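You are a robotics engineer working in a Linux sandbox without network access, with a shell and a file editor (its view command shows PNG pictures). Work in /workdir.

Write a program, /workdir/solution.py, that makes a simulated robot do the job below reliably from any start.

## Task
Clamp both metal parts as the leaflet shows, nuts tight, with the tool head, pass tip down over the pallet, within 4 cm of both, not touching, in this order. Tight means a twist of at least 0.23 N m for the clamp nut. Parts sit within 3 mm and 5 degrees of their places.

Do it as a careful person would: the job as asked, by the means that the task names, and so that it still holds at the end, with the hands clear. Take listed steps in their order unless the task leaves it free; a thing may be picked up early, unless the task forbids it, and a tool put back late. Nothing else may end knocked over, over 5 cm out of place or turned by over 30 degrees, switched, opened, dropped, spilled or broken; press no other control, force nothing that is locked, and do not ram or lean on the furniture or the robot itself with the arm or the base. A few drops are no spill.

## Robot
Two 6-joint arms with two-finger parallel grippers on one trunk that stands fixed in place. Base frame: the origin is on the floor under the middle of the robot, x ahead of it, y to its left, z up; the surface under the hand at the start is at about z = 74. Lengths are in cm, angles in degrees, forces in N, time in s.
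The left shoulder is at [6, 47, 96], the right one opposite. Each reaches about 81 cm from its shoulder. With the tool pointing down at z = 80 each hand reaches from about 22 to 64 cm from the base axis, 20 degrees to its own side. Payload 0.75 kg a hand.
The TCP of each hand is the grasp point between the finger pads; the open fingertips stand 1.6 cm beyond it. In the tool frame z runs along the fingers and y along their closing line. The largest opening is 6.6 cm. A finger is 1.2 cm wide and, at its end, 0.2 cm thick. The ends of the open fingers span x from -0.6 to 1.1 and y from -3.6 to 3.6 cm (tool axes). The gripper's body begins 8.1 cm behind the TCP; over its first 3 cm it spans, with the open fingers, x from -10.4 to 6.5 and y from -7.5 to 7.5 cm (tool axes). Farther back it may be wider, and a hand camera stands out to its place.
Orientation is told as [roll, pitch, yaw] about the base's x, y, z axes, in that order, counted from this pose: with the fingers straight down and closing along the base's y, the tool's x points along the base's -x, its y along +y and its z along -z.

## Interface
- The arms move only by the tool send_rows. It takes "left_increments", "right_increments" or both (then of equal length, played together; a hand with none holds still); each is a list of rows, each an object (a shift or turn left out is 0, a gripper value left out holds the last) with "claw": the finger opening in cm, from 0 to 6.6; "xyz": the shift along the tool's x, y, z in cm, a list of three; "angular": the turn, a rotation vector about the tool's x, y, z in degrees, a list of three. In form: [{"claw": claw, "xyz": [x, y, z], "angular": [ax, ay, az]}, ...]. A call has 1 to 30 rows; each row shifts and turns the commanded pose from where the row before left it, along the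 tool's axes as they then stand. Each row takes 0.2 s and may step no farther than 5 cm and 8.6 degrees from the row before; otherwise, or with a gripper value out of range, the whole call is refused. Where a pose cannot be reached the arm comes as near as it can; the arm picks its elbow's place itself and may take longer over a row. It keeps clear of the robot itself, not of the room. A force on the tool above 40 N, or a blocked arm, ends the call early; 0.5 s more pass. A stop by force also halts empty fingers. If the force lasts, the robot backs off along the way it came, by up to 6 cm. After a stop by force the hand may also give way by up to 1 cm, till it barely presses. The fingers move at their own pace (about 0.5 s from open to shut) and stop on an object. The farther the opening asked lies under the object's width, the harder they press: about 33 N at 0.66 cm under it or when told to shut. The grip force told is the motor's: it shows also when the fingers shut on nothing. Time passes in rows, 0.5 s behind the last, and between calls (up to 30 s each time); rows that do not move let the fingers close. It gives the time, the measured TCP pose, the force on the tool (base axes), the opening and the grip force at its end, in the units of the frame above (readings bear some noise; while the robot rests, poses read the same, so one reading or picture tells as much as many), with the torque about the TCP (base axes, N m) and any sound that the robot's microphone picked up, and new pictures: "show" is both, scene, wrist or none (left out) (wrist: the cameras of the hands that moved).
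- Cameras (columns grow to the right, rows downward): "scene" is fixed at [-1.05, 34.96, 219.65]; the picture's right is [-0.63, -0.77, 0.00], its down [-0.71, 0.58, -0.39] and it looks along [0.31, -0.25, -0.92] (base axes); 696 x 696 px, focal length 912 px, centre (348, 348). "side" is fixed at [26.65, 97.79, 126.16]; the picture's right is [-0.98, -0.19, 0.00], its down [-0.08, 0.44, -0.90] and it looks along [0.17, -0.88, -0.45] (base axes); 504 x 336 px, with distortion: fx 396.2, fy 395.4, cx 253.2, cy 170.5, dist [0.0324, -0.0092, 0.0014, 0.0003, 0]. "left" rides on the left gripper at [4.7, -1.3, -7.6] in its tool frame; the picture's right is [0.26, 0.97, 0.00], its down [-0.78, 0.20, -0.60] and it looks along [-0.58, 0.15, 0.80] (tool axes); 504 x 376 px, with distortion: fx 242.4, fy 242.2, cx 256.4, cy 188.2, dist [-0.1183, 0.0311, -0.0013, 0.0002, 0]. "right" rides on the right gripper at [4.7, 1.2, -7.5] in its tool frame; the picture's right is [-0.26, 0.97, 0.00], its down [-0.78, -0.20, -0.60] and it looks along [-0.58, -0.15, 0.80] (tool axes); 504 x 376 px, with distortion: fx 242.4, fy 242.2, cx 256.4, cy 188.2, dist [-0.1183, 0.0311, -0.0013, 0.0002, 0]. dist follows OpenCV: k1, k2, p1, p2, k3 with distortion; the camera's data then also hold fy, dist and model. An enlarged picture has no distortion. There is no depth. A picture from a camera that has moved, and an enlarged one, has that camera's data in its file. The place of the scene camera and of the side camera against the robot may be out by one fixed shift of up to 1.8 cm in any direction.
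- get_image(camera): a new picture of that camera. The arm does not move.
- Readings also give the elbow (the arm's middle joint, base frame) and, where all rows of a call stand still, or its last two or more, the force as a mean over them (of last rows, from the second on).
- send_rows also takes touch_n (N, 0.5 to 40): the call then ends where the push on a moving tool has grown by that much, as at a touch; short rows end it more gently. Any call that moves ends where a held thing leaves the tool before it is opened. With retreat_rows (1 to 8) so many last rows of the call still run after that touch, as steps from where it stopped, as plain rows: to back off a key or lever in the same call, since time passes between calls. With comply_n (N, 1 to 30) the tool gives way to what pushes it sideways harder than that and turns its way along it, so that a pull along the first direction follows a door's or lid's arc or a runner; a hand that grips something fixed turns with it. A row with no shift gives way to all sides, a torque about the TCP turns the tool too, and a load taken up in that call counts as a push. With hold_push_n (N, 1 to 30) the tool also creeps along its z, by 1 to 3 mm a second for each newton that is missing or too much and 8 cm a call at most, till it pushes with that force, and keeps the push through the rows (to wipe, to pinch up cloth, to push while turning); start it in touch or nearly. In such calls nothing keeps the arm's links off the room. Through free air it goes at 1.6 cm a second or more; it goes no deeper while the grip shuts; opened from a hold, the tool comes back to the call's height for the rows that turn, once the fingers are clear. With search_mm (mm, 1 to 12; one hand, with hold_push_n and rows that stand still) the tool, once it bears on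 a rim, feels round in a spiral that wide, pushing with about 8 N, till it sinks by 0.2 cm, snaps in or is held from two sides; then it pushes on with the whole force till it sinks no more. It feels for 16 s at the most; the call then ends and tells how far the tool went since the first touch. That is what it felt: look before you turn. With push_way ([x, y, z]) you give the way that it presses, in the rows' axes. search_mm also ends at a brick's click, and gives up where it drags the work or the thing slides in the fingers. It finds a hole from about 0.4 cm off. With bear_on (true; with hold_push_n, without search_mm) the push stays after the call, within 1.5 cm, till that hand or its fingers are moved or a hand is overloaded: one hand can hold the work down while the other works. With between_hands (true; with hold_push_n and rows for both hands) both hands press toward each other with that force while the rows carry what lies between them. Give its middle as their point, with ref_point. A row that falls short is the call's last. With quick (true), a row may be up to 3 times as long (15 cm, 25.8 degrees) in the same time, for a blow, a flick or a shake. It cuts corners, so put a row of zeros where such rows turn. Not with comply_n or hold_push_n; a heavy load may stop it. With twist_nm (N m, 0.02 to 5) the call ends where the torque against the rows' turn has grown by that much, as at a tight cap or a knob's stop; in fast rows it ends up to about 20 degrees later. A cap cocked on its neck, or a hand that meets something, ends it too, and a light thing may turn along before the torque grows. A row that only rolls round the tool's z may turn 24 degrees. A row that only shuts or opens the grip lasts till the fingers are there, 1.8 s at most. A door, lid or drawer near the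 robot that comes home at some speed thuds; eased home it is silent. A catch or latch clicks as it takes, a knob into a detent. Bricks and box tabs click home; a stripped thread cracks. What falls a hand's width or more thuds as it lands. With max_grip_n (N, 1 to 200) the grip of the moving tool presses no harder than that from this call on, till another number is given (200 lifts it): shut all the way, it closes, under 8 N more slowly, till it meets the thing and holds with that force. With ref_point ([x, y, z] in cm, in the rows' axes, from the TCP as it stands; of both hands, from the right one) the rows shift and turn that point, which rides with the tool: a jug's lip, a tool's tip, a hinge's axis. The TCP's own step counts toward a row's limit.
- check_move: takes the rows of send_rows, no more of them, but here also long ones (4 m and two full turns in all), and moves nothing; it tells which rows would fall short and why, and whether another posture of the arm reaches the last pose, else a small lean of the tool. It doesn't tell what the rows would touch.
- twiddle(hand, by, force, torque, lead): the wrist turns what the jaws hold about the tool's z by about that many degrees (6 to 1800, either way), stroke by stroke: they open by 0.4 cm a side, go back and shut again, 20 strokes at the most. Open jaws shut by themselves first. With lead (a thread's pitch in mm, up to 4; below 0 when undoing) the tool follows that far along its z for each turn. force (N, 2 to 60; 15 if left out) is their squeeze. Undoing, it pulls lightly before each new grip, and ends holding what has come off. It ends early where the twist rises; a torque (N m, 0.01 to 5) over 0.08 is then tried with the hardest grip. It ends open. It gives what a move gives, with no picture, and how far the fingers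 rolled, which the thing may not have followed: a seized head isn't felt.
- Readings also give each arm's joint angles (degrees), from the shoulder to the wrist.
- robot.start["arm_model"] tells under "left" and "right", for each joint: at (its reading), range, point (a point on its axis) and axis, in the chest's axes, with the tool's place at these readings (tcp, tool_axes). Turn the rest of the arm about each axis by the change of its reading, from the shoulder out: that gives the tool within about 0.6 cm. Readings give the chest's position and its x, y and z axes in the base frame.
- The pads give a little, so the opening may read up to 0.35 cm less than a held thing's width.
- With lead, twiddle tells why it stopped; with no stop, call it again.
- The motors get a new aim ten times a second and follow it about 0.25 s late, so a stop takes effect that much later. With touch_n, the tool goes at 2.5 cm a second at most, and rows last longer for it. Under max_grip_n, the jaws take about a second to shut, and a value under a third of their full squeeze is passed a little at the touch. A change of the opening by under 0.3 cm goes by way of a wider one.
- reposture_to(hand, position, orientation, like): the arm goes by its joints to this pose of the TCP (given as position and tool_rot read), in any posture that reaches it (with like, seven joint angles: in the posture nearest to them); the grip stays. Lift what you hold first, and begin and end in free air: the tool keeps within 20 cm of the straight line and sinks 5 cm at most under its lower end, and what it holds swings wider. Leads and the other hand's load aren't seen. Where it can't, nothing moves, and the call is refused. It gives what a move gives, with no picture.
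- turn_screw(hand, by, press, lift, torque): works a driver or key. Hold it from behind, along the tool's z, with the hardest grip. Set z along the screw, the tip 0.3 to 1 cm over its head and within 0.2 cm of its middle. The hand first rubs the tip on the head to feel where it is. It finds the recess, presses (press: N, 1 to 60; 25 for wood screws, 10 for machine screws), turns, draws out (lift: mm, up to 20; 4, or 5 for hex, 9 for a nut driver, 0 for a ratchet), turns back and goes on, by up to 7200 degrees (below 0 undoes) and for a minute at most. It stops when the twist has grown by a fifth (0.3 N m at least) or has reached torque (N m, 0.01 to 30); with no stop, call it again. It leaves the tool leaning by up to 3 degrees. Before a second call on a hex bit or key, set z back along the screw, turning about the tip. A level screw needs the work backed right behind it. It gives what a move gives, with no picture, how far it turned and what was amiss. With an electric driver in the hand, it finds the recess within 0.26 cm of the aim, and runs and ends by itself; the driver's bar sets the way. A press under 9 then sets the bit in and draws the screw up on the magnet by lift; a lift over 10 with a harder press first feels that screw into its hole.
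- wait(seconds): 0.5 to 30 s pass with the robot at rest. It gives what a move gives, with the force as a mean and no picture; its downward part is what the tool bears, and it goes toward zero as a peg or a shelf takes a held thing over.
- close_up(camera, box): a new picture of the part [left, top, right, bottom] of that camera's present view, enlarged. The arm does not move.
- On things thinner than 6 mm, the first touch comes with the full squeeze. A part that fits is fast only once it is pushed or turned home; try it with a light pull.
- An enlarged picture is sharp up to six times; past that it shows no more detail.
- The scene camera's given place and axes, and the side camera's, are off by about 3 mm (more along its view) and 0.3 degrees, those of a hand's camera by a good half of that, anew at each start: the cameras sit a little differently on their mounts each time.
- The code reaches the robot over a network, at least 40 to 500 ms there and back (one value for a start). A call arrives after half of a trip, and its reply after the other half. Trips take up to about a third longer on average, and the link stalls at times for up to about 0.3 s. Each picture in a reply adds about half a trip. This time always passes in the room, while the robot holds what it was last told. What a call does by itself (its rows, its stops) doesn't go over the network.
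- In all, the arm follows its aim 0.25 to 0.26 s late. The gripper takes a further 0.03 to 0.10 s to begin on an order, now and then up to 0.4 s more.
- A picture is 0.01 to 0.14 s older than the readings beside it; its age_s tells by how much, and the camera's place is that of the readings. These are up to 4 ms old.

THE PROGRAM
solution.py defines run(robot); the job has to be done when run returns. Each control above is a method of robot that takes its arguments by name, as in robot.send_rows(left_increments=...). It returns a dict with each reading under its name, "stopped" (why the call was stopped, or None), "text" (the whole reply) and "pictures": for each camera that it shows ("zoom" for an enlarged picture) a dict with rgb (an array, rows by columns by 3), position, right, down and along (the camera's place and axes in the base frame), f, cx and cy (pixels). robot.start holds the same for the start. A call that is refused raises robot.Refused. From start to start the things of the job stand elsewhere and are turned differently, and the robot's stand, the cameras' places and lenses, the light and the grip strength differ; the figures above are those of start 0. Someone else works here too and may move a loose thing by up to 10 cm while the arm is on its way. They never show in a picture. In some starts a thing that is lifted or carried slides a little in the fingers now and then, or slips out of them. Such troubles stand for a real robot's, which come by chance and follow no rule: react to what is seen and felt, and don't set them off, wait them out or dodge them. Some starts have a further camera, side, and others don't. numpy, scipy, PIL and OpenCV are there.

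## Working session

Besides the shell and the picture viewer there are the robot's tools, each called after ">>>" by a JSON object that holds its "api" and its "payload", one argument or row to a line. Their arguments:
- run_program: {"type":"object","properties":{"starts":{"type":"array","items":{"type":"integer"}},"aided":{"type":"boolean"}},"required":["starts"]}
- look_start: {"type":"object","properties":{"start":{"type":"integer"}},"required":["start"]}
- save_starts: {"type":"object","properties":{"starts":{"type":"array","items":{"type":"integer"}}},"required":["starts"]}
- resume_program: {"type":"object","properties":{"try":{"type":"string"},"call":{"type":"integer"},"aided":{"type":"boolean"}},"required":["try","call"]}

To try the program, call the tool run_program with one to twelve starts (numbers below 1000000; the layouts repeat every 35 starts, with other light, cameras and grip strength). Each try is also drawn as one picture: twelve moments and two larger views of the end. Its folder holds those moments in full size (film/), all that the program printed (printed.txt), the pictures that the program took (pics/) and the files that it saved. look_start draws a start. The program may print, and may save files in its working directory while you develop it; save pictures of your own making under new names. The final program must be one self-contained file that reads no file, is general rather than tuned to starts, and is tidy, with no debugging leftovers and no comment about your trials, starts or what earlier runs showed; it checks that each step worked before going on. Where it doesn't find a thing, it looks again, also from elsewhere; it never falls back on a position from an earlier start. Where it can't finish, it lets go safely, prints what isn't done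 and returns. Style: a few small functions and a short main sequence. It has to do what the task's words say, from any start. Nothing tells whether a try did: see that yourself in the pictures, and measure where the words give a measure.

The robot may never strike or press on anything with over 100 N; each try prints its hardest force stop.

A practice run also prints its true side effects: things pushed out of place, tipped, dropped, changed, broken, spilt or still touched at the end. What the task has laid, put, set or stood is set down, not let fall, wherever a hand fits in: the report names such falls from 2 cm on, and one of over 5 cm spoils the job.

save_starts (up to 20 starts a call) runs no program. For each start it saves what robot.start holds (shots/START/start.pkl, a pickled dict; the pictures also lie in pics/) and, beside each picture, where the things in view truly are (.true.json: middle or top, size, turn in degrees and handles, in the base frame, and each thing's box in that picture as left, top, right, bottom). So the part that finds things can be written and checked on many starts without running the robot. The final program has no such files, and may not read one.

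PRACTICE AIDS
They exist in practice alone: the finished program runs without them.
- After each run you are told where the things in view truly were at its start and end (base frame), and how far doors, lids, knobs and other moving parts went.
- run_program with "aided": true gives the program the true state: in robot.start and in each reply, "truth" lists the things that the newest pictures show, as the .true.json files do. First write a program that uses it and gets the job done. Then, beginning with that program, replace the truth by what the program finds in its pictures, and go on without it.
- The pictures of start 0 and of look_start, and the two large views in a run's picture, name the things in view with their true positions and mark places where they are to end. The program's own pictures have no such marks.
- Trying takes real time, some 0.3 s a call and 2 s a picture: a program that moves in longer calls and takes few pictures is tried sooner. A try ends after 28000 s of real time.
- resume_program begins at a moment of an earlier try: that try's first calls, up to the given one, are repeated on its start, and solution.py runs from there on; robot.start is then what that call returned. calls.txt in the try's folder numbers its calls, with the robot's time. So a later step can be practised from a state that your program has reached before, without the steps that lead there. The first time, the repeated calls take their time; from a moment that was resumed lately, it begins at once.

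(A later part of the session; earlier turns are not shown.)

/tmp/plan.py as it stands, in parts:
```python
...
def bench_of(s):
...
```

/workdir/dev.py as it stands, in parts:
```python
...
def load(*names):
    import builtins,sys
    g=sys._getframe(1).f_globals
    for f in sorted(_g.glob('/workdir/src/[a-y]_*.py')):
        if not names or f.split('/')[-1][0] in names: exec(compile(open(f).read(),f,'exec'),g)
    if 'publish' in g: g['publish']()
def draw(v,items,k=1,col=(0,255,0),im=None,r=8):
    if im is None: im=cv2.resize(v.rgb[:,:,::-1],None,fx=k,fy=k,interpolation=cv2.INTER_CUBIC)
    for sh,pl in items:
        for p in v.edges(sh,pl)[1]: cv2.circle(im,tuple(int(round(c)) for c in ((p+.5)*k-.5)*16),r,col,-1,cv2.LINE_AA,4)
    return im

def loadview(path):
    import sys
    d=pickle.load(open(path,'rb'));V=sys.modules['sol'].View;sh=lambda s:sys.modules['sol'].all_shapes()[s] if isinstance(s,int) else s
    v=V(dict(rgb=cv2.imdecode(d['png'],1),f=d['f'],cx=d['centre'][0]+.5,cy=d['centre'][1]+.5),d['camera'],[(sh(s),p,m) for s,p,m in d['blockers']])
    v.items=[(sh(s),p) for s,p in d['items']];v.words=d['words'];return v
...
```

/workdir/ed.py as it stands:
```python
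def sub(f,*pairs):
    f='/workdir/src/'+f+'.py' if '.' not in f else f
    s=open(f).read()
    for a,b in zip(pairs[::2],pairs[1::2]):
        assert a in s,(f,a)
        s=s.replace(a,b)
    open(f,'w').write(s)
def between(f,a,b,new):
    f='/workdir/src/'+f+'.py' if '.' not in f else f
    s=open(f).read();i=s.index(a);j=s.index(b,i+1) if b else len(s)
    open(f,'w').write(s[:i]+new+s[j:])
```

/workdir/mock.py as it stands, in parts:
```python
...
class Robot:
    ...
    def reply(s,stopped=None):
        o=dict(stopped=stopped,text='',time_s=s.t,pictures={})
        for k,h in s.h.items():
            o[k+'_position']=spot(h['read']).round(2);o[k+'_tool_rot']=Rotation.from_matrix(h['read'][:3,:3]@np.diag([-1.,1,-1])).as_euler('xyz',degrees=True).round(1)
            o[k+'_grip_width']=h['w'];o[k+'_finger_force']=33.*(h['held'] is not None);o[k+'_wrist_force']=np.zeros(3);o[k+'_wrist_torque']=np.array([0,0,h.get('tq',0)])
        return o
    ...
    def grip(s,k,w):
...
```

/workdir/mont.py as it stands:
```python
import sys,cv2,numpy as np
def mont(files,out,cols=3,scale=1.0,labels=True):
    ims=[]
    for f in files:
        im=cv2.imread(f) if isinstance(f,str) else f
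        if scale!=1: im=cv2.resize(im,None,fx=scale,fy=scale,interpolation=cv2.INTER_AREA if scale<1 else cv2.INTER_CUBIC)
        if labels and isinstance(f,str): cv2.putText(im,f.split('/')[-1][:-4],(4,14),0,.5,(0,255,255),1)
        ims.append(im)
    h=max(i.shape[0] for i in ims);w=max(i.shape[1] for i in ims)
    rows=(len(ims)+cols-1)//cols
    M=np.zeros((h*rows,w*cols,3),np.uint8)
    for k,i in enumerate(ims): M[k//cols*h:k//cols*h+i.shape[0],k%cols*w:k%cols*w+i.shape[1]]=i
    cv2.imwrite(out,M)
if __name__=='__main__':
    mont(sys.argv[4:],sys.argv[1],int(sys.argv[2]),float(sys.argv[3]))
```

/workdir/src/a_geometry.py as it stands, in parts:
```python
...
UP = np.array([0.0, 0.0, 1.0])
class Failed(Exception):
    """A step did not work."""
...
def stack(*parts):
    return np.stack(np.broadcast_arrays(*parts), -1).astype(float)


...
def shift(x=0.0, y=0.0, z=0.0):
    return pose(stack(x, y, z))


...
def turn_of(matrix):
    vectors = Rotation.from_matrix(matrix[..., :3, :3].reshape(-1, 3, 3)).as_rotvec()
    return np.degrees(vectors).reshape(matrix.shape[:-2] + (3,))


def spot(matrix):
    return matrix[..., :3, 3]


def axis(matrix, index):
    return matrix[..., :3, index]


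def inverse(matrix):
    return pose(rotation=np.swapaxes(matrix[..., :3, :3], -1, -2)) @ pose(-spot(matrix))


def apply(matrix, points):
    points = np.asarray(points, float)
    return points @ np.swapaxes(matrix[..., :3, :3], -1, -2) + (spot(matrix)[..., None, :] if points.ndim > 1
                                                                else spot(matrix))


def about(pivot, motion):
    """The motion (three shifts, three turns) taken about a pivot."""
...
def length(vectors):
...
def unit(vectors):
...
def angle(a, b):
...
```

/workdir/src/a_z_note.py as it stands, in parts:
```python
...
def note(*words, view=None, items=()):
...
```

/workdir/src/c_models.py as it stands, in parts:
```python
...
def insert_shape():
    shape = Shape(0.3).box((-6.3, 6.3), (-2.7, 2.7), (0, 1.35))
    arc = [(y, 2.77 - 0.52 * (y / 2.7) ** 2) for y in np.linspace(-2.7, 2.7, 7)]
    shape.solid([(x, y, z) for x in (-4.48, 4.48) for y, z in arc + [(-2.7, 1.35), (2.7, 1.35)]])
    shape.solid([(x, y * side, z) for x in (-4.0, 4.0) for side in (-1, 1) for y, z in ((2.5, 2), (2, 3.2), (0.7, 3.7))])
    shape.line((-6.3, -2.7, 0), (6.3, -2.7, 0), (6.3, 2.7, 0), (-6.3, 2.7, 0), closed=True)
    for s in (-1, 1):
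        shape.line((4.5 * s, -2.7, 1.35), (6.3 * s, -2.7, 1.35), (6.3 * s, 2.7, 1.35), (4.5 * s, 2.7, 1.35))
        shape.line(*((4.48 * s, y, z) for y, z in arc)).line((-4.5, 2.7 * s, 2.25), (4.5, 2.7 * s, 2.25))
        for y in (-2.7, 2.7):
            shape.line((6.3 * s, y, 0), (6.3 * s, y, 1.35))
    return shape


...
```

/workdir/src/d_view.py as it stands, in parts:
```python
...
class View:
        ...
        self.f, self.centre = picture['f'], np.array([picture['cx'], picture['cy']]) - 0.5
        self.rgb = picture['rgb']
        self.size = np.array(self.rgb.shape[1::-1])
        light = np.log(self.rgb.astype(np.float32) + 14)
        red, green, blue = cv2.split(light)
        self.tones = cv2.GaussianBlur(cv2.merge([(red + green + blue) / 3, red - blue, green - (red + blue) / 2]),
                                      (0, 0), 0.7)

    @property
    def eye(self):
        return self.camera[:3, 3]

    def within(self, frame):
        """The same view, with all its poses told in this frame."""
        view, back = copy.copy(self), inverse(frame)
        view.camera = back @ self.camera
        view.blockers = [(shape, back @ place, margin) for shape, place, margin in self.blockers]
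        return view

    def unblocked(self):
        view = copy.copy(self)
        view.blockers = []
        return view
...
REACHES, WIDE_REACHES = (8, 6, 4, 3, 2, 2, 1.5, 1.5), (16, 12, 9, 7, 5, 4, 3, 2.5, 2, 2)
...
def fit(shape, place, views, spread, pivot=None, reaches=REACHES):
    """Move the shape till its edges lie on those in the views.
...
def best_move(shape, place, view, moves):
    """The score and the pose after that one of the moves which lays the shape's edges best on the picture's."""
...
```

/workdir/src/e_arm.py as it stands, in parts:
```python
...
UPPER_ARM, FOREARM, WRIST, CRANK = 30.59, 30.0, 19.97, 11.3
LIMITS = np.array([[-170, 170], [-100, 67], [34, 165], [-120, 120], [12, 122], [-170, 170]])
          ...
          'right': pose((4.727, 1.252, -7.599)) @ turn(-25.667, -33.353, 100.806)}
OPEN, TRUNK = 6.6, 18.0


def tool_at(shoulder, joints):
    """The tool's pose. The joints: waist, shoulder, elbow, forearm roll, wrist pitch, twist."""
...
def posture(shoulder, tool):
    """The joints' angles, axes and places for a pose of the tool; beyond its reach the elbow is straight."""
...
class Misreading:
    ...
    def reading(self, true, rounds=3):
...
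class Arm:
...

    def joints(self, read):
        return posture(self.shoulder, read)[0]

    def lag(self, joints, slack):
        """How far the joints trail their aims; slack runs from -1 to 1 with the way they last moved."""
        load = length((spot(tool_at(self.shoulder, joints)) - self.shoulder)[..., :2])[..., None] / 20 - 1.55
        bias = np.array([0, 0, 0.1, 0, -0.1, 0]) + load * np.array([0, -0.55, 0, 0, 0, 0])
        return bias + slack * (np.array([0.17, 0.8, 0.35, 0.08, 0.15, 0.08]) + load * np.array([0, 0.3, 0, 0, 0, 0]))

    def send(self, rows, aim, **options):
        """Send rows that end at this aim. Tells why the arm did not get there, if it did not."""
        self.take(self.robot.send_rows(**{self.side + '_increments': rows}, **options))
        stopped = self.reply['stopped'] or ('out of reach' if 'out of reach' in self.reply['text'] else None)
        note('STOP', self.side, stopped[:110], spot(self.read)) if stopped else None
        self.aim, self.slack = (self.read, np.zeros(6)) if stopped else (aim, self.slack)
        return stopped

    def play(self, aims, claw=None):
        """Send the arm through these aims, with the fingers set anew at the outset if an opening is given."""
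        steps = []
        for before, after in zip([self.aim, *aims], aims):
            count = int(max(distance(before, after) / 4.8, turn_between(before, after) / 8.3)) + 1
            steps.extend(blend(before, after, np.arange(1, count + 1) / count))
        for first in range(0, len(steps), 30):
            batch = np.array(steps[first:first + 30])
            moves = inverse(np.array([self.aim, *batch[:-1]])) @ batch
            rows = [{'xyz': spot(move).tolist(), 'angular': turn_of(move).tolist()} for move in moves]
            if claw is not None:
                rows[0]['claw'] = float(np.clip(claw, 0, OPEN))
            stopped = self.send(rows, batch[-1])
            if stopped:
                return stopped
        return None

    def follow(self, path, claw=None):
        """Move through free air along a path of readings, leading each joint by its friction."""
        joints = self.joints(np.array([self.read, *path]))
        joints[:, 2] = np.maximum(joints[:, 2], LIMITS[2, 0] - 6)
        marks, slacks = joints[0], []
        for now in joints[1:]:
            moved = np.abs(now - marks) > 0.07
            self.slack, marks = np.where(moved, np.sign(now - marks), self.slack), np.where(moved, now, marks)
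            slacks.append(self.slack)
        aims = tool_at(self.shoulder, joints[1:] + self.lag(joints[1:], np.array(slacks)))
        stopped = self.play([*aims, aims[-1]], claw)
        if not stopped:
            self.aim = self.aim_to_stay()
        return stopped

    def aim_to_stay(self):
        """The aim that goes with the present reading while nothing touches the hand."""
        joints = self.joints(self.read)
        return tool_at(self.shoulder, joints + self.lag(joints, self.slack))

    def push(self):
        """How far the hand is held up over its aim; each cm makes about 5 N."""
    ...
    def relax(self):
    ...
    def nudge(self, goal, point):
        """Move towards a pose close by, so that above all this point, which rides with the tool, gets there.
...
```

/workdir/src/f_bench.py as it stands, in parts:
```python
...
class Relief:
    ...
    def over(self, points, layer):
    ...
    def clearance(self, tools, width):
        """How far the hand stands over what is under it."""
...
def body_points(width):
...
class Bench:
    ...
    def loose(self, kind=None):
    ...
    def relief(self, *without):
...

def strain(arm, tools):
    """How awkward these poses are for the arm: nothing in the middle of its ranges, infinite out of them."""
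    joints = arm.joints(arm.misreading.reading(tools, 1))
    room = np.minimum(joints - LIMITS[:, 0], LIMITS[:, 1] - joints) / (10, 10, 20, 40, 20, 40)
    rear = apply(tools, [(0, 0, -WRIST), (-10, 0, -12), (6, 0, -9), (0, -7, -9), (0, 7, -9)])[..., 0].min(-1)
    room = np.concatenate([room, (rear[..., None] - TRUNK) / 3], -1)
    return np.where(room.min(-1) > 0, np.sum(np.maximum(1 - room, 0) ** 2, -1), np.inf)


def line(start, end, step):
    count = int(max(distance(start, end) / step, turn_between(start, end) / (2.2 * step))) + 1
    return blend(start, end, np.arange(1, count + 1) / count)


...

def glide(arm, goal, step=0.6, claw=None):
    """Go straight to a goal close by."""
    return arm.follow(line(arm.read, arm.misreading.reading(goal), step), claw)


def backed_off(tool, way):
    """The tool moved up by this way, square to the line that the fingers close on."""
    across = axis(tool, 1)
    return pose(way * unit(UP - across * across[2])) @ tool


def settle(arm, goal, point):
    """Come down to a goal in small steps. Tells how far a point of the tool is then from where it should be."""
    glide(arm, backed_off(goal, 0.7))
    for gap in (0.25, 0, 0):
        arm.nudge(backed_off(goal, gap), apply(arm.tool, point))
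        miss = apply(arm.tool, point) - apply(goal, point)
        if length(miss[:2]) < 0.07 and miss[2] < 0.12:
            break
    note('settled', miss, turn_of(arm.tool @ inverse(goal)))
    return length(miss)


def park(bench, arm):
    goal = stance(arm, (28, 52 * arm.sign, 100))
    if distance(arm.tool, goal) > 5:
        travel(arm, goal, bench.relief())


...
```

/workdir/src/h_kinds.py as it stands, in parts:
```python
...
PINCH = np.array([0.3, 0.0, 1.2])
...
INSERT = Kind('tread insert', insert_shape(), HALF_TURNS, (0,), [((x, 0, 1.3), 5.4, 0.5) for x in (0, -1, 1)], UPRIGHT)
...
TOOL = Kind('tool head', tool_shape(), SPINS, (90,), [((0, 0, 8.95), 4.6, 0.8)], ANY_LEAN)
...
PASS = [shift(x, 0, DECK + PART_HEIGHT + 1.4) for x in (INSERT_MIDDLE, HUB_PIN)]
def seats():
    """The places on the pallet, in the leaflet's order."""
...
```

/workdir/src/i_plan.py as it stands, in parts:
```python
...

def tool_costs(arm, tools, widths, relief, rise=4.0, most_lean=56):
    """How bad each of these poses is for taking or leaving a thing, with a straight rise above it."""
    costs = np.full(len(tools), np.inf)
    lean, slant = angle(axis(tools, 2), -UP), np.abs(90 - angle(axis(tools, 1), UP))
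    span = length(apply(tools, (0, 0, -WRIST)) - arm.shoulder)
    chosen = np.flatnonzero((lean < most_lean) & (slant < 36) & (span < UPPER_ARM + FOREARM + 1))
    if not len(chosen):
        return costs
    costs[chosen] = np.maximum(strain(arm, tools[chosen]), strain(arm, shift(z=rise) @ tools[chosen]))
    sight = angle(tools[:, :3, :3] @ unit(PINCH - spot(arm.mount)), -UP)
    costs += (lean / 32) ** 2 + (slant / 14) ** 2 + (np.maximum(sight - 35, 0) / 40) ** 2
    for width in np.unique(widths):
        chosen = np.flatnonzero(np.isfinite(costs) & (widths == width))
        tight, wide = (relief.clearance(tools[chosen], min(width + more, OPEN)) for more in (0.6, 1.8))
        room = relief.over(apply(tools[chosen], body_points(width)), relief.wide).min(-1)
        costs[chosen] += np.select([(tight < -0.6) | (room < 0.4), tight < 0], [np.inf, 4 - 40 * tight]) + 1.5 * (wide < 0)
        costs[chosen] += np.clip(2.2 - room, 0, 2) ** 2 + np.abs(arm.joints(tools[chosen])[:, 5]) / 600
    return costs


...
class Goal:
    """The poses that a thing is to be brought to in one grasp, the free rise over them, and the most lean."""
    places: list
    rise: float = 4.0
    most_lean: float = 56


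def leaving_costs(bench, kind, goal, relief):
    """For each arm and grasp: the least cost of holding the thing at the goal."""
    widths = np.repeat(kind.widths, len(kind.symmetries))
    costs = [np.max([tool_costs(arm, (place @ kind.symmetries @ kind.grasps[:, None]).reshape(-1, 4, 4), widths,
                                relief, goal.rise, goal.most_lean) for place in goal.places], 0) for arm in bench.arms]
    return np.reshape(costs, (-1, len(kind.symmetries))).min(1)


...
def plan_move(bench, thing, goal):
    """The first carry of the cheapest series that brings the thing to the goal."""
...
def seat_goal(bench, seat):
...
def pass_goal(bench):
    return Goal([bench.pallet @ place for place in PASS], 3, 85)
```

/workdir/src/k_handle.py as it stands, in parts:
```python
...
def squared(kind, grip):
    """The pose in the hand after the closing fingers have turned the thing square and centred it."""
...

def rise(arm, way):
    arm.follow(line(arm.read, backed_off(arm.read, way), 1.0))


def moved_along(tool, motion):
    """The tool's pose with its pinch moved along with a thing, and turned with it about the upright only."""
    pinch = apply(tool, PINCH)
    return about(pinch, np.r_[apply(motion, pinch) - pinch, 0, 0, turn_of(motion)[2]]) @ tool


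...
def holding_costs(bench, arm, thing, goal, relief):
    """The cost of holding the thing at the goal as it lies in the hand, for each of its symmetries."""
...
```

```bash
cd /workdir; cat > /tmp/x.py <<'E'
from ed import *
sub('c_models',"""    for s in (-1, 1):
        shape.line((4.5 * s, -2.7, 1.35)""","""    for x, side in itertools.product((-3, -1, 1, 3), (-0.3, 0.3)):
        shape.line(*((x + side + 0.92 * np.sin(0.6 * y), y, 3.82 - 0.09 * y * y) for y in np.linspace(-2.1, 2.1, 9)))
    for s in (-1, 1):
        shape.line((4.5 * s, -2.7, 1.35)""")
from dev import *
load()
import glob
np.set_printoptions(precision=2,suppress=True,linewidth=200,floatmode='fixed',sign=' ')
ims=[]
for run in sorted(glob.glob('runs/013_*')):
    ls=[l for l in open(run+'/log.txt') if 'held tread insert' in l]
    g0=None
    for l in ls:
        n=int(l.split('#')[1]);v=loadview(f'{run}/dbg/{n:03d}.pkl');P=v.items[0][1]
        if g0 is None: g0=grip=P
        f=fit(INSERT.shape,grip,[v],[0.3, 0.08, 0.25, 1, 6, 1], PINCH, WIDE_REACHES);grip=f.place
        print(run[14:],n,l.split()[5],f'{f.support:.2f}',f.count,'old',apply(P@inverse(g0),PINCH)-PINCH,turn_of(P@inverse(g0))[1].round(1),'new',apply(grip@inverse(g0),PINCH)-PINCH,turn_of(grip@inverse(g0)))
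        if (run[14:],n) in (('7',111),('7',113),('17',121),('0',116),('15',124),('5',130)): ims.append(draw(v,[(INSERT.shape,grip)]))
cv2.imwrite('view/a.png',np.vstack([np.hstack(ims[:3]),np.hstack(ims[3:6])]) if len(ims)==6 else np.hstack(ims))
E
python3 - < /tmp/x.py
```

```text
0 117 0.77 0.64 220 old [-0.00  0.00  0.00] 0.0 new [ 0.00  0.00 -0.00] [ 0.58  0.04  0.03]
0 118 0.71 0.66 220 old [-0.01 -0.00 -0.01] -0.5 new [ 0.00 -0.00 -0.01] [ 1.09 -0.02 -0.01]
0 120 0.75 0.65 220 old [-0.00  0.01  0.00] -0.1 new [ 0.00 -0.00 -0.01] [ 1.27 -0.02 -0.08]
0 122 0.74 0.67 220 old [-0.00  0.02  0.01] -0.2 new [ 0.00 -0.01 -0.01] [ 1.32  0.03 -0.09]
0 124 0.76 0.67 219 old [-0.01  0.01 -0.02] -0.5 new [ 0.01 -0.01 -0.02] [ 1.18  0.31 -0.12]
1 104 0.70 0.69 217 old [ 0.00 -0.00 -0.00] 0.0 new [-0.05 -0.00  0.01] [ 0.43  0.14  0.04]
1 105 0.67 0.66 217 old [-0.03  0.04 -0.04] 0.1 new [-0.05 -0.01  0.00] [ 0.49  0.12 -0.07]
1 107 0.71 0.67 217 old [-0.01  0.04  0.02] 2.0 new [-0.06 -0.00  0.00] [ 0.45 -0.04 -0.16]
1 109 0.70 0.68 217 old [-0.02  0.06  0.02] 3.8 new [-0.06 -0.00  0.00] [ 0.48 -0.04 -0.14]
1 111 0.72 0.68 217 old [-0.02  0.04  0.01] 2.2 new [-0.06 -0.01 -0.00] [ 0.51  0.35 -0.09]
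15 114 0.68 0.67 215 old [ 0.00  0.00 -0.00] 0.0 new [ 0.01 -0.00  0.00] [ 0.81  0.28 -0.05]
15 115 0.68 0.65 215 old [-0.05  0.06 -0.01] 6.2 new [ 0.02  0.00 -0.01] [ 1.05  0.44 -0.03]
15 117 0.69 0.64 215 old [-0.06  0.06  0.03] -7.5 new [ 0.02 -0.00 -0.01] [ 1.07  0.46  0.04]
15 119 0.67 0.63 215 old [-0.06  0.06  0.04] 8.0 new [ 0.02 -0.00 -0.01] [ 1.05  0.46  0.04]
15 121 0.72 0.65 215 old [-0.06  0.06  0.02] 8.4 new [ 0.02 -0.00 -0.01] [ 0.84 -0.20 -0.10]
17 112 0.71 0.72 214 old [ 0.00 -0.00  0.00] 0.0 new [ 0.01 -0.00 -0.01] [ 0.83  0.30 -0.07]
17 113 0.60 0.61 214 old [-0.30  0.07 -0.10] 0.9 new [ 0.05  0.00 -0.05] [ 1.20  0.97 -0.04]
17 115 0.69 0.64 214 old [-0.29  0.16 -0.61] -1.7 new [ 0.01 -0.01 -0.00] [ 1.13  0.16 -0.13]
17 117 0.61 0.63 217 old [-0.32  0.06  0.04] -0.3 new [ 0.01 -0.01 -0.00] [ 0.95  0.18 -0.15]
17 119 0.63 0.63 222 old [-0.34  0.05  0.02] 0.1 new [ 0.00 -0.02 -0.01] [ 1.02 -1.18 -0.05]
3 121 0.78 0.68 258 old [-0.00 -0.00  0.00] 0.0 new [ 0.00 -0.00 -0.01] [ 0.11  0.04  0.18]
3 122 0.75 0.68 259 old [-0.01 -0.00  0.01] -0.5 new [-0.01 -0.01 -0.02] [ 0.03 -0.20  0.25]
3 124 0.76 0.69 259 old [-0.01 -0.00 -0.01] -0.2 new [-0.01 -0.00 -0.02] [-0.17 -0.16  0.20]
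3 126 0.76 0.69 259 old [-0.01  0.00  0.00] -0.4 new [-0.01 -0.00 -0.02] [-0.08 -0.19  0.19]
3 128 0.70 0.68 262 old [-0.01 -0.00 -0.05] -1.4 new [-0.01 -0.01 -0.06] [-0.30 -1.33  0.17]
5 119 0.68 0.69 220 old [ 0.00  0.00  0.00] 0.0 new [-0.00  0.00 -0.02] [ 0.66 -0.15  0.02]
5 120 0.71 0.67 220 old [-0.21  0.06 -0.01] 5.0 new [-0.01 -0.00 -0.02] [ 1.06 -0.22 -0.07]
5 122 0.69 0.66 220 old [-0.21  0.06 -0.00] 6.0 new [-0.01 -0.00 -0.02] [ 1.12 -0.33 -0.11]
5 124 0.67 0.66 220 old [-0.21  0.06  0.01] 6.5 new [-0.01 -0.01 -0.02] [ 1.17 -0.35 -0.07]
5 126 0.69 0.67 221 old [-0.22  0.06 -0.01] 6.4 new [-0.01 -0.01 -0.02] [ 1.22 -0.78 -0.04]
7 110 0.71 0.71 244 old [-0.00  0.00  0.00] 0.0 new [ 0.06 -0.00 -0.01] [ 0.10 -0.30  0.10]
7 111 0.58 0.30 242 old [ 0.04  0.10 -0.49] -2.3 new [ 0.04  0.10 -0.23] [ 0.01 -5.48  0.03]
7 113 0.43 0.25 238 old [-0.02  0.04 -1.60] -4.8 new [ 0.05  0.12 -0.17] [ 0.99 -5.26 -0.34]
7 116 0.55 0.06 243 old [ 0.86  0.07 -1.21] 5.0 new [ 0.05  0.10 -0.25] [  0.89 -11.50   0.30]
9 132 0.66 0.68 220 old [ 0.00 -0.00 -0.00] 0.0 new [ 0.03 -0.01  0.06] [-0.19  1.08 -0.03]
9 133 0.67 0.65 219 old [ 0.11  0.08 -0.15] 1.5 new [ 0.02 -0.01  0.06] [ 0.15  1.07  0.13]
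9 135 0.69 0.68 218 old [ 0.05  0.05  0.03] 1.1 new [ 0.02 -0.00  0.06] [ 0.15  1.17  0.11]
9 137 0.72 0.67 219 old [ 0.06  0.07  0.08] -2.3 new [ 0.02 -0.01  0.06] [ 0.08  1.13  0.14]
9 139 0.71 0.70 221 old [ 0.04  0.08  0.07] -3.5 new [-0.00 -0.02  0.07] [ 0.48 -0.52  0.09]
```

View /workdir/view/a.png

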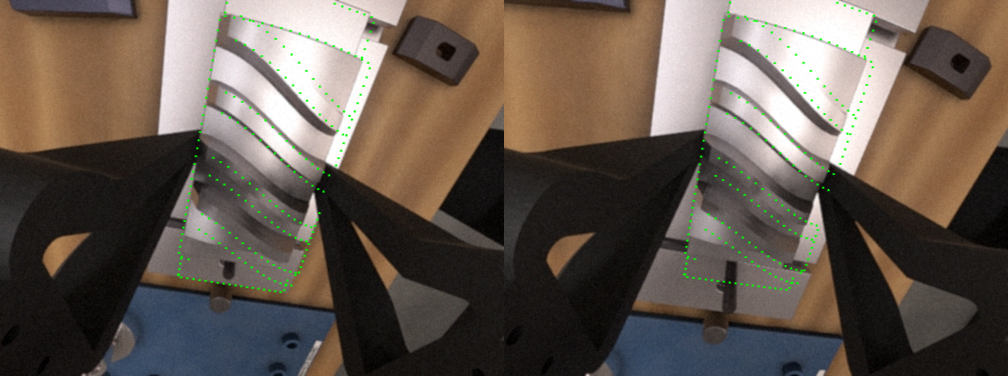

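```bash
cd /workdir; cat > /tmp/x.py <<'E'
from dev import *
load()
np.set_printoptions(precision=2,suppress=True,linewidth=200,floatmode='fixed',sign=' ')
run='runs/013_start7';ims=[]
grip=loadview(f'{run}/dbg/110.pkl').items[0][1];shape=INSERT.shape
for n in (111,113):
    v=loadview(f'{run}/dbg/{n}.pkl')
    slides = shift(*np.mgrid[-0.9:1:0.15, :1, -0.9:1:0.15].reshape(3, -1))
    starts = [best_move(shape, about(PINCH, stack(0, 0, 0, 0, tilt, 0)) @ grip, v, slides) for tilt in range(-30, 31, 6)]
    print(np.array([s for s,_ in starts]))
    fits = [fit(shape, p, [v], [0.3, 0.08, 0.25, 1, 6, 1], PINCH, WIDE_REACHES) for _,p in starts]
    for f in fits: print(n,f'{f.support:.2f}',f.count,apply(f.place@inverse(grip),PINCH)-PINCH,turn_of(f.place@inverse(grip)))
    ims.append(draw(v,[(shape,max(fits,key=lambda f:f.support).place)]))
cv2.imwrite('view/a.png',np.hstack(ims))
E
python3 - < /tmp/x.py
```

```text
[ 0.35  0.31  0.39  0.40  0.37  0.46  0.39  0.41  0.37  0.35  0.38]
111 0.25 255 [-1.06 -0.03  1.17] [  1.37 -29.83  -0.75]
111 0.25 257 [-1.03  0.02  1.22] [  0.03 -29.23  -0.02]
111 0.33 270 [-0.72 -0.01  0.89] [ -0.26 -15.39  -0.81]
111 0.33 270 [-0.72 -0.01  0.89] [ -0.25 -15.38  -0.83]
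111 0.62 235 [ 0.08  0.00  0.68] [ 0.40 -0.38  0.37]
111 0.62 235 [ 0.08  0.00  0.68] [ 0.42 -0.36  0.37]
111 0.62 235 [ 0.08  0.00  0.68] [ 0.42 -0.35  0.37]
111 0.30 220 [ 0.12  0.09  0.06] [  0.44  10.14   1.45]
111 0.27 207 [ 0.45  0.06  1.08] [-0.47 22.51  0.82]
111 0.25 230 [-0.46  0.00  0.63] [-0.78 24.44  1.66]
111 0.25 230 [-0.37  0.03  1.03] [-0.42 27.33  1.69]
[ 0.35  0.29  0.34  0.32  0.36  0.49  0.40  0.40  0.34  0.35  0.38]
113 0.22 255 [-0.59 -0.11  0.32] [ -0.24 -30.93  -0.70]
113 0.23 244 [ 0.62  0.09 -0.67] [  0.43 -27.13   0.34]
113 0.29 269 [-0.75 -0.03  0.96] [  0.36 -14.72  -0.87]
113 0.29 270 [-0.69 -0.03  0.92] [  0.41 -14.09  -0.96]
113 0.63 235 [ 0.07 -0.01  0.69] [ 0.39 -0.53  0.41]
113 0.63 235 [ 0.07 -0.01  0.69] [ 0.39 -0.52  0.41]
113 0.63 234 [ 0.07 -0.01  0.69] [ 0.37 -0.52  0.41]
113 0.31 222 [ 0.08  0.11  0.07] [-0.33  8.88  0.98]
113 0.27 216 [ 0.17  0.11  0.03] [  0.29  13.24   1.56]
113 0.27 213 [ 0.48 -0.02 -0.74] [ 0.27 23.82 -0.62]
113 0.24 225 [-0.43  0.03  1.06] [-0.77 26.30  0.97]
```

View /workdir/view/a.png

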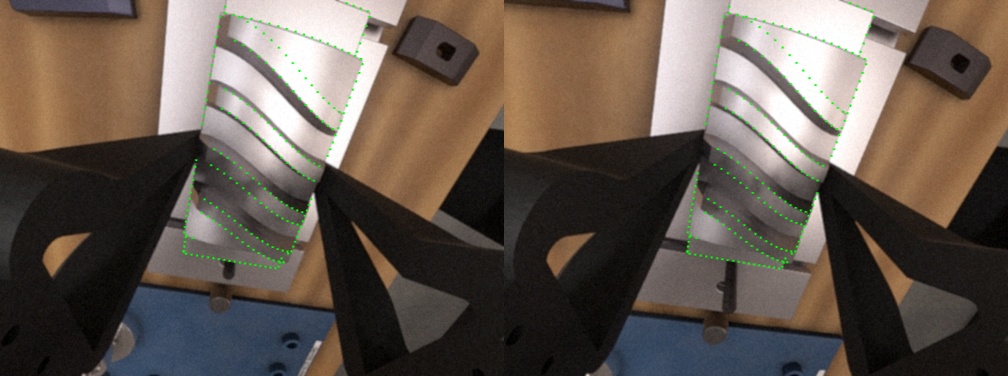

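```bash
cd /workdir; cp -r src /tmp/src013; cat > /tmp/x.py <<'E'
from ed import *
sub('e_arm',
"""    def joints(self, read):
        return posture(self.shoulder, read)[0]
""","""    @property
    def laden(self):
        return self.width > HEAVY and self.reply[self.side + '_finger_force'] > 10

    def joints(self, read):
        return posture(self.shoulder, read)[0]
""",
"OPEN, TRUNK = 6.6, 18.0\n","OPEN, TRUNK = 6.6, 18.0\nHEAVY = 4.0  # The things that are wider than this are the heavy ones.\n")
between('e_arm',"    def lag(self","    def send(",'''    def lag(self, joints, slack):
        """How far the joints trail their aims; slack runs from -1 to 1 with the way they last moved."""
        load = length((spot(tool_at(self.shoulder, joints)) - self.shoulder)[..., :2])[..., None] / 20 - 1.55
        bias = np.array([0, 0, 0.1, 0, -0.1, 0]) + load * np.array([0, -0.55, 0, 0, 0, 0])
        band = np.array([0.17, 0.8, 0.35, 0.08, 0.15, 0.08]) + load * np.array([0, 0.3, 0, 0, 0, 0])
        return bias + slack * band + self.laden * (slack * (0, 0.2, 0, 0, 0, 0) - np.array([0, 0.5, 0.2, 0, 0.1, 0]))

''')
between('e_arm',"    def follow(self","    def aim_to_stay",'''    def stretched(self, joints):
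        """Whether the friction of shoulder and elbow, where they turn opposite ways, would read as a collision."""
        return joints[2] < (80 if self.laden else 54)

    def stairs(self, joints):
        """The joints' path, on which a stretched arm turns shoulder and elbow by turns, first the one that lifts."""
        for before, after in zip(joints, joints[1:]):
            change = (after - before)[1:3]
            if change.prod() >= 0 or not self.stretched(np.minimum(before, after)):
                yield after
                continue
            steps = np.linspace(before, after, int(np.min(np.abs(change) / (2.2, 4.4))) + 2)
            for start, end in zip(steps, steps[1:]):
                corner = (start + end) / 2
                lift = np.abs(end - start)[1:3] / 2
                yield corner - (0, *lift, 0, -lift.sum() * np.cos(np.radians(corner[3])), 0)
                yield end

    def follow(self, path, claw=None):
        """Move through free air along a path of readings, leading each joint by its friction."""
        joints = self.joints(np.array([self.read, *path]))
        joints[1:, 2] = np.maximum(joints[1:, 2], LIMITS[2, 0] - 6)
        marks, before, aims = joints[0], joints[0], []
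        for now in self.stairs(joints):
            moved = np.abs(now - marks) > 0.07
            slack, marks = np.where(moved, np.sign(now - marks), self.slack), np.where(moved, now, marks)
            if slack[1] * slack[2] < 0 and self.stretched(now):
                busy, idle = (1, 2) if abs(now - before)[1] > abs(now - before)[2] else (2, 1)
                self.slack[idle] = slack[idle] = 0.3 * slack[busy]
                aims += [before + self.lag(before, self.slack)] * 2
            self.slack, before = slack, now
            aims.append(now + self.lag(now, slack))
        stopped = self.play(tool_at(self.shoulder, np.array(aims + aims[-1:])), claw)
        if not stopped:
            self.aim = self.aim_to_stay()
        return stopped

''')
sub('e_arm',"zip([self.aim, *aims], aims)","zip([self.aim, *aims], aims)")

between('f_bench',"def strain(","def line(",'''def strain(arm, tools, laden=False):
    """How awkward these poses are for the arm: nothing in the middle of its ranges, infinite out of them."""
    reads = arm.misreading.reading(tools, 1)
    joints = arm.joints(reads)
    room = np.minimum(joints - LIMITS[:, 0], (LIMITS[:, 1] - joints)) / (10, 10, 10, 40, 20, 40)
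    spare = SPAN - 1.5 * laden - length(apply(reads, (0, 0, -WRIST)) - arm.shoulder)
    rear = apply(tools, [(0, 0, -WRIST), (-10, 0, -12), (6, 0, -9), (0, -7, -9), (0, 7, -9)])[..., 0].min(-1)
    room = np.concatenate([room, stack(spare / 4.5, (rear - TRUNK) / 3)], -1)
    cramp = np.maximum(1 - room, 0)
    return np.where(room.min(-1) > 0, np.sum(cramp ** 2 + 7 * cramp ** 6, -1), np.inf)


''')
sub('f_bench',"(LIMITS[:, 1] - joints))","LIMITS[:, 1] - joints)")
sub('e_arm',"OPEN, TRUNK = 6.6, 18.0\n","OPEN, TRUNK, SPAN = 6.6, 18.0, 59.4\n")
between('f_bench',"def glide(","def backed_off",'''def glide(arm, goal, step=0.6, claw=None):
    """Go straight to a goal close by."""
    if arm.follow(line(arm.read, arm.misreading.reading(goal), step), claw):
        rise(arm, 2.5)
        raise Failed(f'the {arm.side} hand is stopped')


def rise(arm, way, claw=None):
    """Draw the hand off upwards."""
    goal = backed_off(arm.read, way)
    for _ in range(3):
        if not arm.follow(line(arm.read, goal, 1.0), claw):
            return


''')
between('f_bench',"def settle(","def park(",'''def settle(arm, goal, point):
    """Come down to a goal in small steps, or till the hand touches. Tells how far a point of the tool is then off."""
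    glide(arm, backed_off(goal, 0.7))
    for gap in (0.25, 0, 0):
        arm.nudge(backed_off(goal, gap), apply(arm.tool, point))
        miss, touches = apply(arm.tool, point) - apply(goal, point), arm.push() > 0.55
        if touches:
            arm.relax()
        if touches or length(miss[:2]) < 0.07 and miss[2] < 0.12:
            break
    note('settled', miss, turn_of(arm.tool @ inverse(goal)), 'TOUCH' if touches else '')
    return length(miss)


''')
between('k_handle',"def rise(","def moved_along","")

sub('i_plan',"def tool_costs(arm, tools, widths, relief, rise=4.0, most_lean=56):","def tool_costs(arm, tools, widths, relief, headroom=4.0, most_lean=56, most_slope=90):",
"""    chosen = np.flatnonzero((lean < most_lean) & (slant < 36) & (span < UPPER_ARM + FOREARM + 1))
""","""    sight = angle(tools[:, :3, :3] @ unit(PINCH - spot(arm.mount)), -UP)
    chosen = np.flatnonzero((lean < most_lean) & (slant < 36) & (sight < most_slope) & (span < SPAN + 2))
""",
"""    costs[chosen] = np.maximum(strain(arm, tools[chosen]), strain(arm, shift(z=rise) @ tools[chosen]))
    sight = angle(tools[:, :3, :3] @ unit(PINCH - spot(arm.mount)), -UP)
""","""    costs[chosen] = np.maximum(*(strain(arm, shift(z=z) @ tools[chosen], widths[chosen] > HEAVY) for z in (0, headroom)))
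""",
'''    """The poses that a thing is to be brought to in one grasp, the free rise over them, and the most lean."""
    places: list
    rise: float = 4.0
    most_lean: float = 56
''','''    """The poses that a thing is to be brought to in one grasp, with the free way up from them, and how far the
    fingers and the camera may point away from straight down there."""
    places: list
    headroom: float = 4.0
    most_lean: float = 56
    most_slope: float = 90
''',"goal.rise, goal.most_lean)","goal.headroom, goal.most_lean, goal.most_slope)",
"for place in PASS], 3, 85)","for place in PASS], 3, 85, 68)")
sub('k_handle',"relief, goal.rise,\n                              goal.most_lean + 12)","relief, goal.headroom,\n                              goal.most_lean + 12, goal.most_slope + 12)")
E
python3 - < /tmp/x.py; time python3 - < /tmp/plan.py
```

```text
0 pin:0 pin:0 ins:0 bla:2 pos:0 pos:4+ str:1 str:2 str:0 nut:3+ nut:1 nut:0 hea:12+ 4s
1 pin:0 pin:INF[61, 21](inf,0) ins:1 bla:2 pos:0 pos:4+ str:6 str:2 str:3 nut:3 nut:0 nut:0 hea:5 5s
3 pin:0 pin:2 ins:2 bla:14+ pos:0 pos:3+ str:2 str:0 str:0 nut:1 nut:0 nut:0 hea:8 2s
2 pin:0 pin:0 ins:1 bla:0 pos:1 pos:0 str:0 str:4 str:8+ nut:0 nut:2 nut:4+ hea:6 3s
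4 pin:0 pin:0 ins:0 bla:3 pos:0 pos:4+ str:0 str:2 str:2 nut:3+ nut:1 nut:0 hea:19+ 5s
6 pin:1 pin:2 ins:2 bla:4+ pos:0 pos:6+ str:3 str:1 str:0 nut:2 nut:0 nut:16+ hea:6 11s
5 pin:0 pin:0 ins:0 bla:2 pos:0 pos:9+ str:4+ str:9 str:1 nut:3+ nut:1 nut:17+ hea:6 20s
8 pin:0 pin:1 ins:1 bla:3+ pos:0 pos:3+ str:3+ str:1 str:0 nut:3+ nut:0 nut:0 hea:5 5s
7 pin:0 pin:2 ins:1 bla:3+ pos:0 pos:4+ str:3+ str:0 str:5 nut:2 nut:0 nut:2 hea:14+ 6s
10 pin:0 pin:0 ins:1 bla:15+ pos:0 pos:3+ str:4+ str:6 str:6 nut:2 nut:0 nut:1 hea:8 5s
12 pin:1 pin:2 ins:2 bla:3+ pos:1 pos:4 str:2 str:2 str:0 nut:1 nut:0 nut:0 hea:4 2s
14 pin:0 pin:0 ins:0 bla:1 pos:0 pos:3+ str:0 str:14+ str:1 nut:0 nut:3 nut:4 hea:6 4s
9 pin:0 pin:8+ ins:1 bla:4+ pos:0 pos:10+ str:3+ str:0 str:6 nut:3 nut:0 nut:0 hea:17+ 8s
16 pin:0 pin:1 ins:0 bla:3 pos:0 pos:4+ str:3+ str:11+ str:1 nut:3+ nut:2 nut:1 hea:6 6s
11 pin:0 pin:0 ins:0 bla:2 pos:0 pos:3+ str:3+ str:2 str:0 nut:3+ nut:1 nut:0 hea:4 6s
18 pin:0 pin:4 ins:1 bla:4+ pos:0 pos:4+ str:3+ str:2 str:3 nut:3+ nut:1 nut:1 hea:10 5s
13 pin:0 pin:1 ins:2 bla:4+ pos:0 pos:3+ str:4+ str:8 str:0 nut:3+ nut:1 nut:3 hea:10+ 6s
15 pin:0 pin:1 ins:1 bla:3+ pos:0 pos:3+ str:3+ str:9 str:2 nut:3+ nut:1 nut:0 hea:4 6s
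17 pin:0 pin:24 ins:1 bla:7+ pos:0 pos:3+ str:4+ str:3 str:11 nut:0 nut:1 nut:2 hea:9+ 5s
19 pin:2 pin:16 ins:13 bla:8+ pos:1 pos:1 str:5+ str:4 str:0 nut:1 nut:0 nut:0 hea:9+ 6s
real	1m10.332s
user	1m56.035s
sys	0m1.698s
```

```bash
cd /workdir; cat > /tmp/x.py <<'E'
__name__='lib';exec(open('/tmp/plan.py').read())
np.set_printoptions(precision=0,suppress=True,linewidth=200)
def desc(arm,t,relief,w):
    return f"{arm.side[0]} at{spot(t).round()} lean{angle(axis(t,2),-UP):.0f} sight{angle(t[:3,:3]@unit(PINCH-spot(arm.mount)),-UP):.0f} q{arm.joints(t)} strain{max(strain(arm,t[None],w>4)[0],strain(arm,(shift(z=4)@t)[None],w>4)[0]):.1f} clr{relief.clearance(t,w+.6):.2f} room{relief.over(apply(t,body_points(w)),relief.wide).min():.1f}"
for s in (17,19,3,10,14,4,9):
    bench=bench_of(s)
    for seat in seats()+[None]:
        kind=seat.kind if seat else TOOL;goal=seat_goal(bench,seat) if seat else pass_goal(bench)
        show=None
        for n in range(5):
            m,t=min(((plan_move(bench,t,goal),t) for t in bench.loose(kind)),key=lambda p:p[0].cost)
            if show is None: show=m.cost>12
            rel=bench.relief(t)
            if show:
                print(s,kind.name,f'{m.cost:.1f}','take',desc(m.arm,m.tool,rel,m.width))
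                if m.stopover is None:
                    t.grip=squared(kind,inverse(m.tool)@t.place);t.width=m.width;c=holding_costs(bench,m.arm,t,goal,rel)
                    for P in goal.places: print('        leave',f'{c.min():.1f}',desc(m.arm,P@kind.symmetries[c.argmin()]@inverse(t.grip),rel,m.width))
            if m.stopover is None:
                if seat: t.place,t.fitted=goal.places[0],True
                break
            t.place=m.stopover
E
python3 - < /tmp/x.py
```

```text
1 pin:0 pin:INF[61, 21](inf,0) ins:1 bla:2 pos:0 pos:4+ str:6 str:2 str:3 nut:3 nut:0 nut:0 hea:5 4s
0 pin:0 pin:0 ins:0 bla:2 pos:0 pos:4+ str:1 str:2 str:0 nut:3+ nut:1 nut:0 hea:12+ 5s
3 pin:0 pin:2 ins:2 bla:14+ pos:0 pos:3+ str:2 str:0 str:0 nut:1 nut:0 nut:0 hea:8 2s
2 pin:0 pin:0 ins:1 bla:0 pos:1 pos:0 str:0 str:4 str:8+ nut:0 nut:2 nut:4+ hea:6 3s
4 pin:0 pin:0 ins:0 bla:3 pos:0 pos:4+ str:0 str:2 str:2 nut:3+ nut:1 nut:0 hea:19+ 5s
6 pin:1 pin:2 ins:2 bla:4+ pos:0 pos:6+ str:3 str:1 str:0 nut:2 nut:0 nut:16+ hea:6 10s
5 pin:0 pin:0 ins:0 bla:2 pos:0 pos:9+ str:4+ str:9 str:1 nut:3+ nut:1 nut:17+ hea:6 19s
8 pin:0 pin:1 ins:1 bla:3+ pos:0 pos:3+ str:3+ str:1 str:0 nut:3+ nut:0 nut:0 hea:5 5s
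7 pin:0 pin:2 ins:1 bla:3+ pos:0 pos:4+ str:3+ str:0 str:5 nut:2 nut:0 nut:2 hea:14+ 5s
10 pin:0 pin:0 ins:1 bla:15+ pos:0 pos:3+ str:4+ str:6 str:6 nut:2 nut:0 nut:1 hea:8 5s
12 pin:1 pin:2 ins:2 bla:3+ pos:1 pos:4 str:2 str:2 str:0 nut:1 nut:0 nut:0 hea:4 2s
14 pin:0 pin:0 ins:0 bla:1 pos:0 pos:3+ str:0 str:14+ str:1 nut:0 nut:3 nut:4 hea:6 4s
9 pin:0 pin:8+ ins:1 bla:4+ pos:0 pos:10+ str:3+ str:0 str:6 nut:3 nut:0 nut:0 hea:17+ 7s
11 pin:0 pin:0 ins:0 bla:2 pos:0 pos:3+ str:3+ str:2 str:0 nut:3+ nut:1 nut:0 hea:4 5s
16 pin:0 pin:1 ins:0 bla:3 pos:0 pos:4+ str:3+ str:11+ str:1 nut:3+ nut:2 nut:1 hea:6 6s
18 pin:0 pin:4 ins:1 bla:4+ pos:0 pos:4+ str:3+ str:2 str:3 nut:3+ nut:1 nut:1 hea:10 5s
13 pin:0 pin:1 ins:2 bla:4+ pos:0 pos:3+ str:4+ str:8 str:0 nut:3+ nut:1 nut:3 hea:10+ 6s
15 pin:0 pin:1 ins:1 bla:3+ pos:0 pos:3+ str:3+ str:9 str:2 nut:3+ nut:1 nut:0 hea:4 6s
17 pin:0 pin:24 ins:1 bla:7+ pos:0 pos:3+ str:4+ str:3 str:11 nut:0 nut:1 nut:2 hea:9+ 5s
19 pin:2 pin:16 ins:13 bla:8+ pos:1 pos:1 str:5+ str:4 str:0 nut:1 nut:0 nut:0 hea:9+ 6s
17 dowel pin 23.8 take l at[62.  1. 77.] lean45 sight72 q[-40.  67.  45.   3.  23.  -4.] strain8.6 clr-0.04 room0.7
        leave 3.0 l at[48.  4. 79.] lean45 sight72 q[-55.  47.  82.  66.  34. -97.] strain0.0 clr0.07 room2.5
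19 dowel pin 15.7 take l at[61.  3. 77.] lean40 sight65 q[-37.  66.  45. -12.  30.  -2.] strain5.1 clr0.28 room1.0
        leave 3.2 l at[50. -7. 79.] lean39 sight66 q[-52.  62.  47.  12.  33. -19.] strain1.1 clr0.09 room2.2
19 tread insert 13.0 take l at[49. 20. 77.] lean44 sight19 q[-17.  44.  94. -63.  49. -59.] strain0.0 clr0.67 room2.4
        leave 9.0 l at[51. -2. 79.] lean45 sight19 q[ -38.   64.   47.  -48.   50. -100.] strain7.0 clr0.59 room1.7
3 hub blank 13.9 take l at[59. 24. 78.] lean38 sight13 q[-12.  53.  68. -44.  57. -81.] strain0.0 clr1.90 room2.9
3 hub blank 5.6 take r at[56. -0. 78.] lean38 sight64 q[42. 60. 54.  3. 29. -5.] strain1.3 clr0.96 room1.7
        leave 2.1 r at[ 42. -19.  81.] lean38 sight64 q[  23.   30.  110.   59.   41. -113.] strain0.0 clr1.90 room5.0
10 hub blank 14.7 take l at[43. 27. 78.] lean38 sight13 q[-28.  53.  67.  -1.  97.  -1.] strain0.0 clr1.90 room4.7
10 hub blank 8.3 take r at[55.  2. 78.] lean38 sight64 q[45. 62. 50.  0. 30. -1.] strain3.3 clr0.50 room1.2
        leave 2.1 r at[ 41. -14.  81.] lean38 sight64 q[ 55.  30. 109. -62.  34. 106.] strain0.0 clr1.90 room3.1
14 short strap 14.2 take r at[ 43. -13.  76.] lean22 sight25 q[ 50.  52.  68. -21.  71. -10.] strain0.0 clr0.08 room0.9
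14 short strap 0.2 take l at[29.  0. 76.] lean8 sight35 q[-64.  44.  82.   1.  46.  -4.] strain0.0 clr0.29 room5.0
        leave 0.1 l at[45.  8. 80.] lean8 sight35 q[-43.  47.  67.  -6.  61.  47.] strain0.0 clr1.69 room2.8
4 tool head 19.3 take l at[55.  3. 77.] lean30 sight7 q[ -37.   62.   48.  -22.   46. -106.] strain5.3 clr0.04 room0.8
4 tool head 5.1 take l at[31. 13. 77.] lean38 sight65 q[-41.  28. 124. -89.  27. 131.] strain0.1 clr1.02 room3.1
        leave 2.8 l at[43. 10. 91.] lean52 sight26 q[-57.  21. 107.  77.  35.  76.] strain0.0 clr9.57 room12.5
        leave 2.8 l at[44. -4. 91.] lean52 sight26 q[-65.  41.  70.  58.  47.  94.] strain0.0 clr9.50 room10.5
9 tool head 17.3 take r at[61. -9. 77.] lean35 sight23 q[ 34.  59.  57.   4.  29. 115.] strain0.5 clr0.25 room2.9
9 tool head 4.9 take r at[ 56. -19.  77.] lean38 sight64 q[  17.   52.   72.   46.   54. -100.] strain0.0 clr1.35 room4.1
        leave 2.8 r at[41.  1. 91.] lean52 sight27 q[ 68.  41.  71. -58.  61. -84.] strain0.0 clr9.57 room13.6
        leave 2.8 r at[ 41. -13.  91.] lean52 sight27 q[ 61.  20. 108. -71.  48. -69.] strain0.0 clr9.57 room12.0
```

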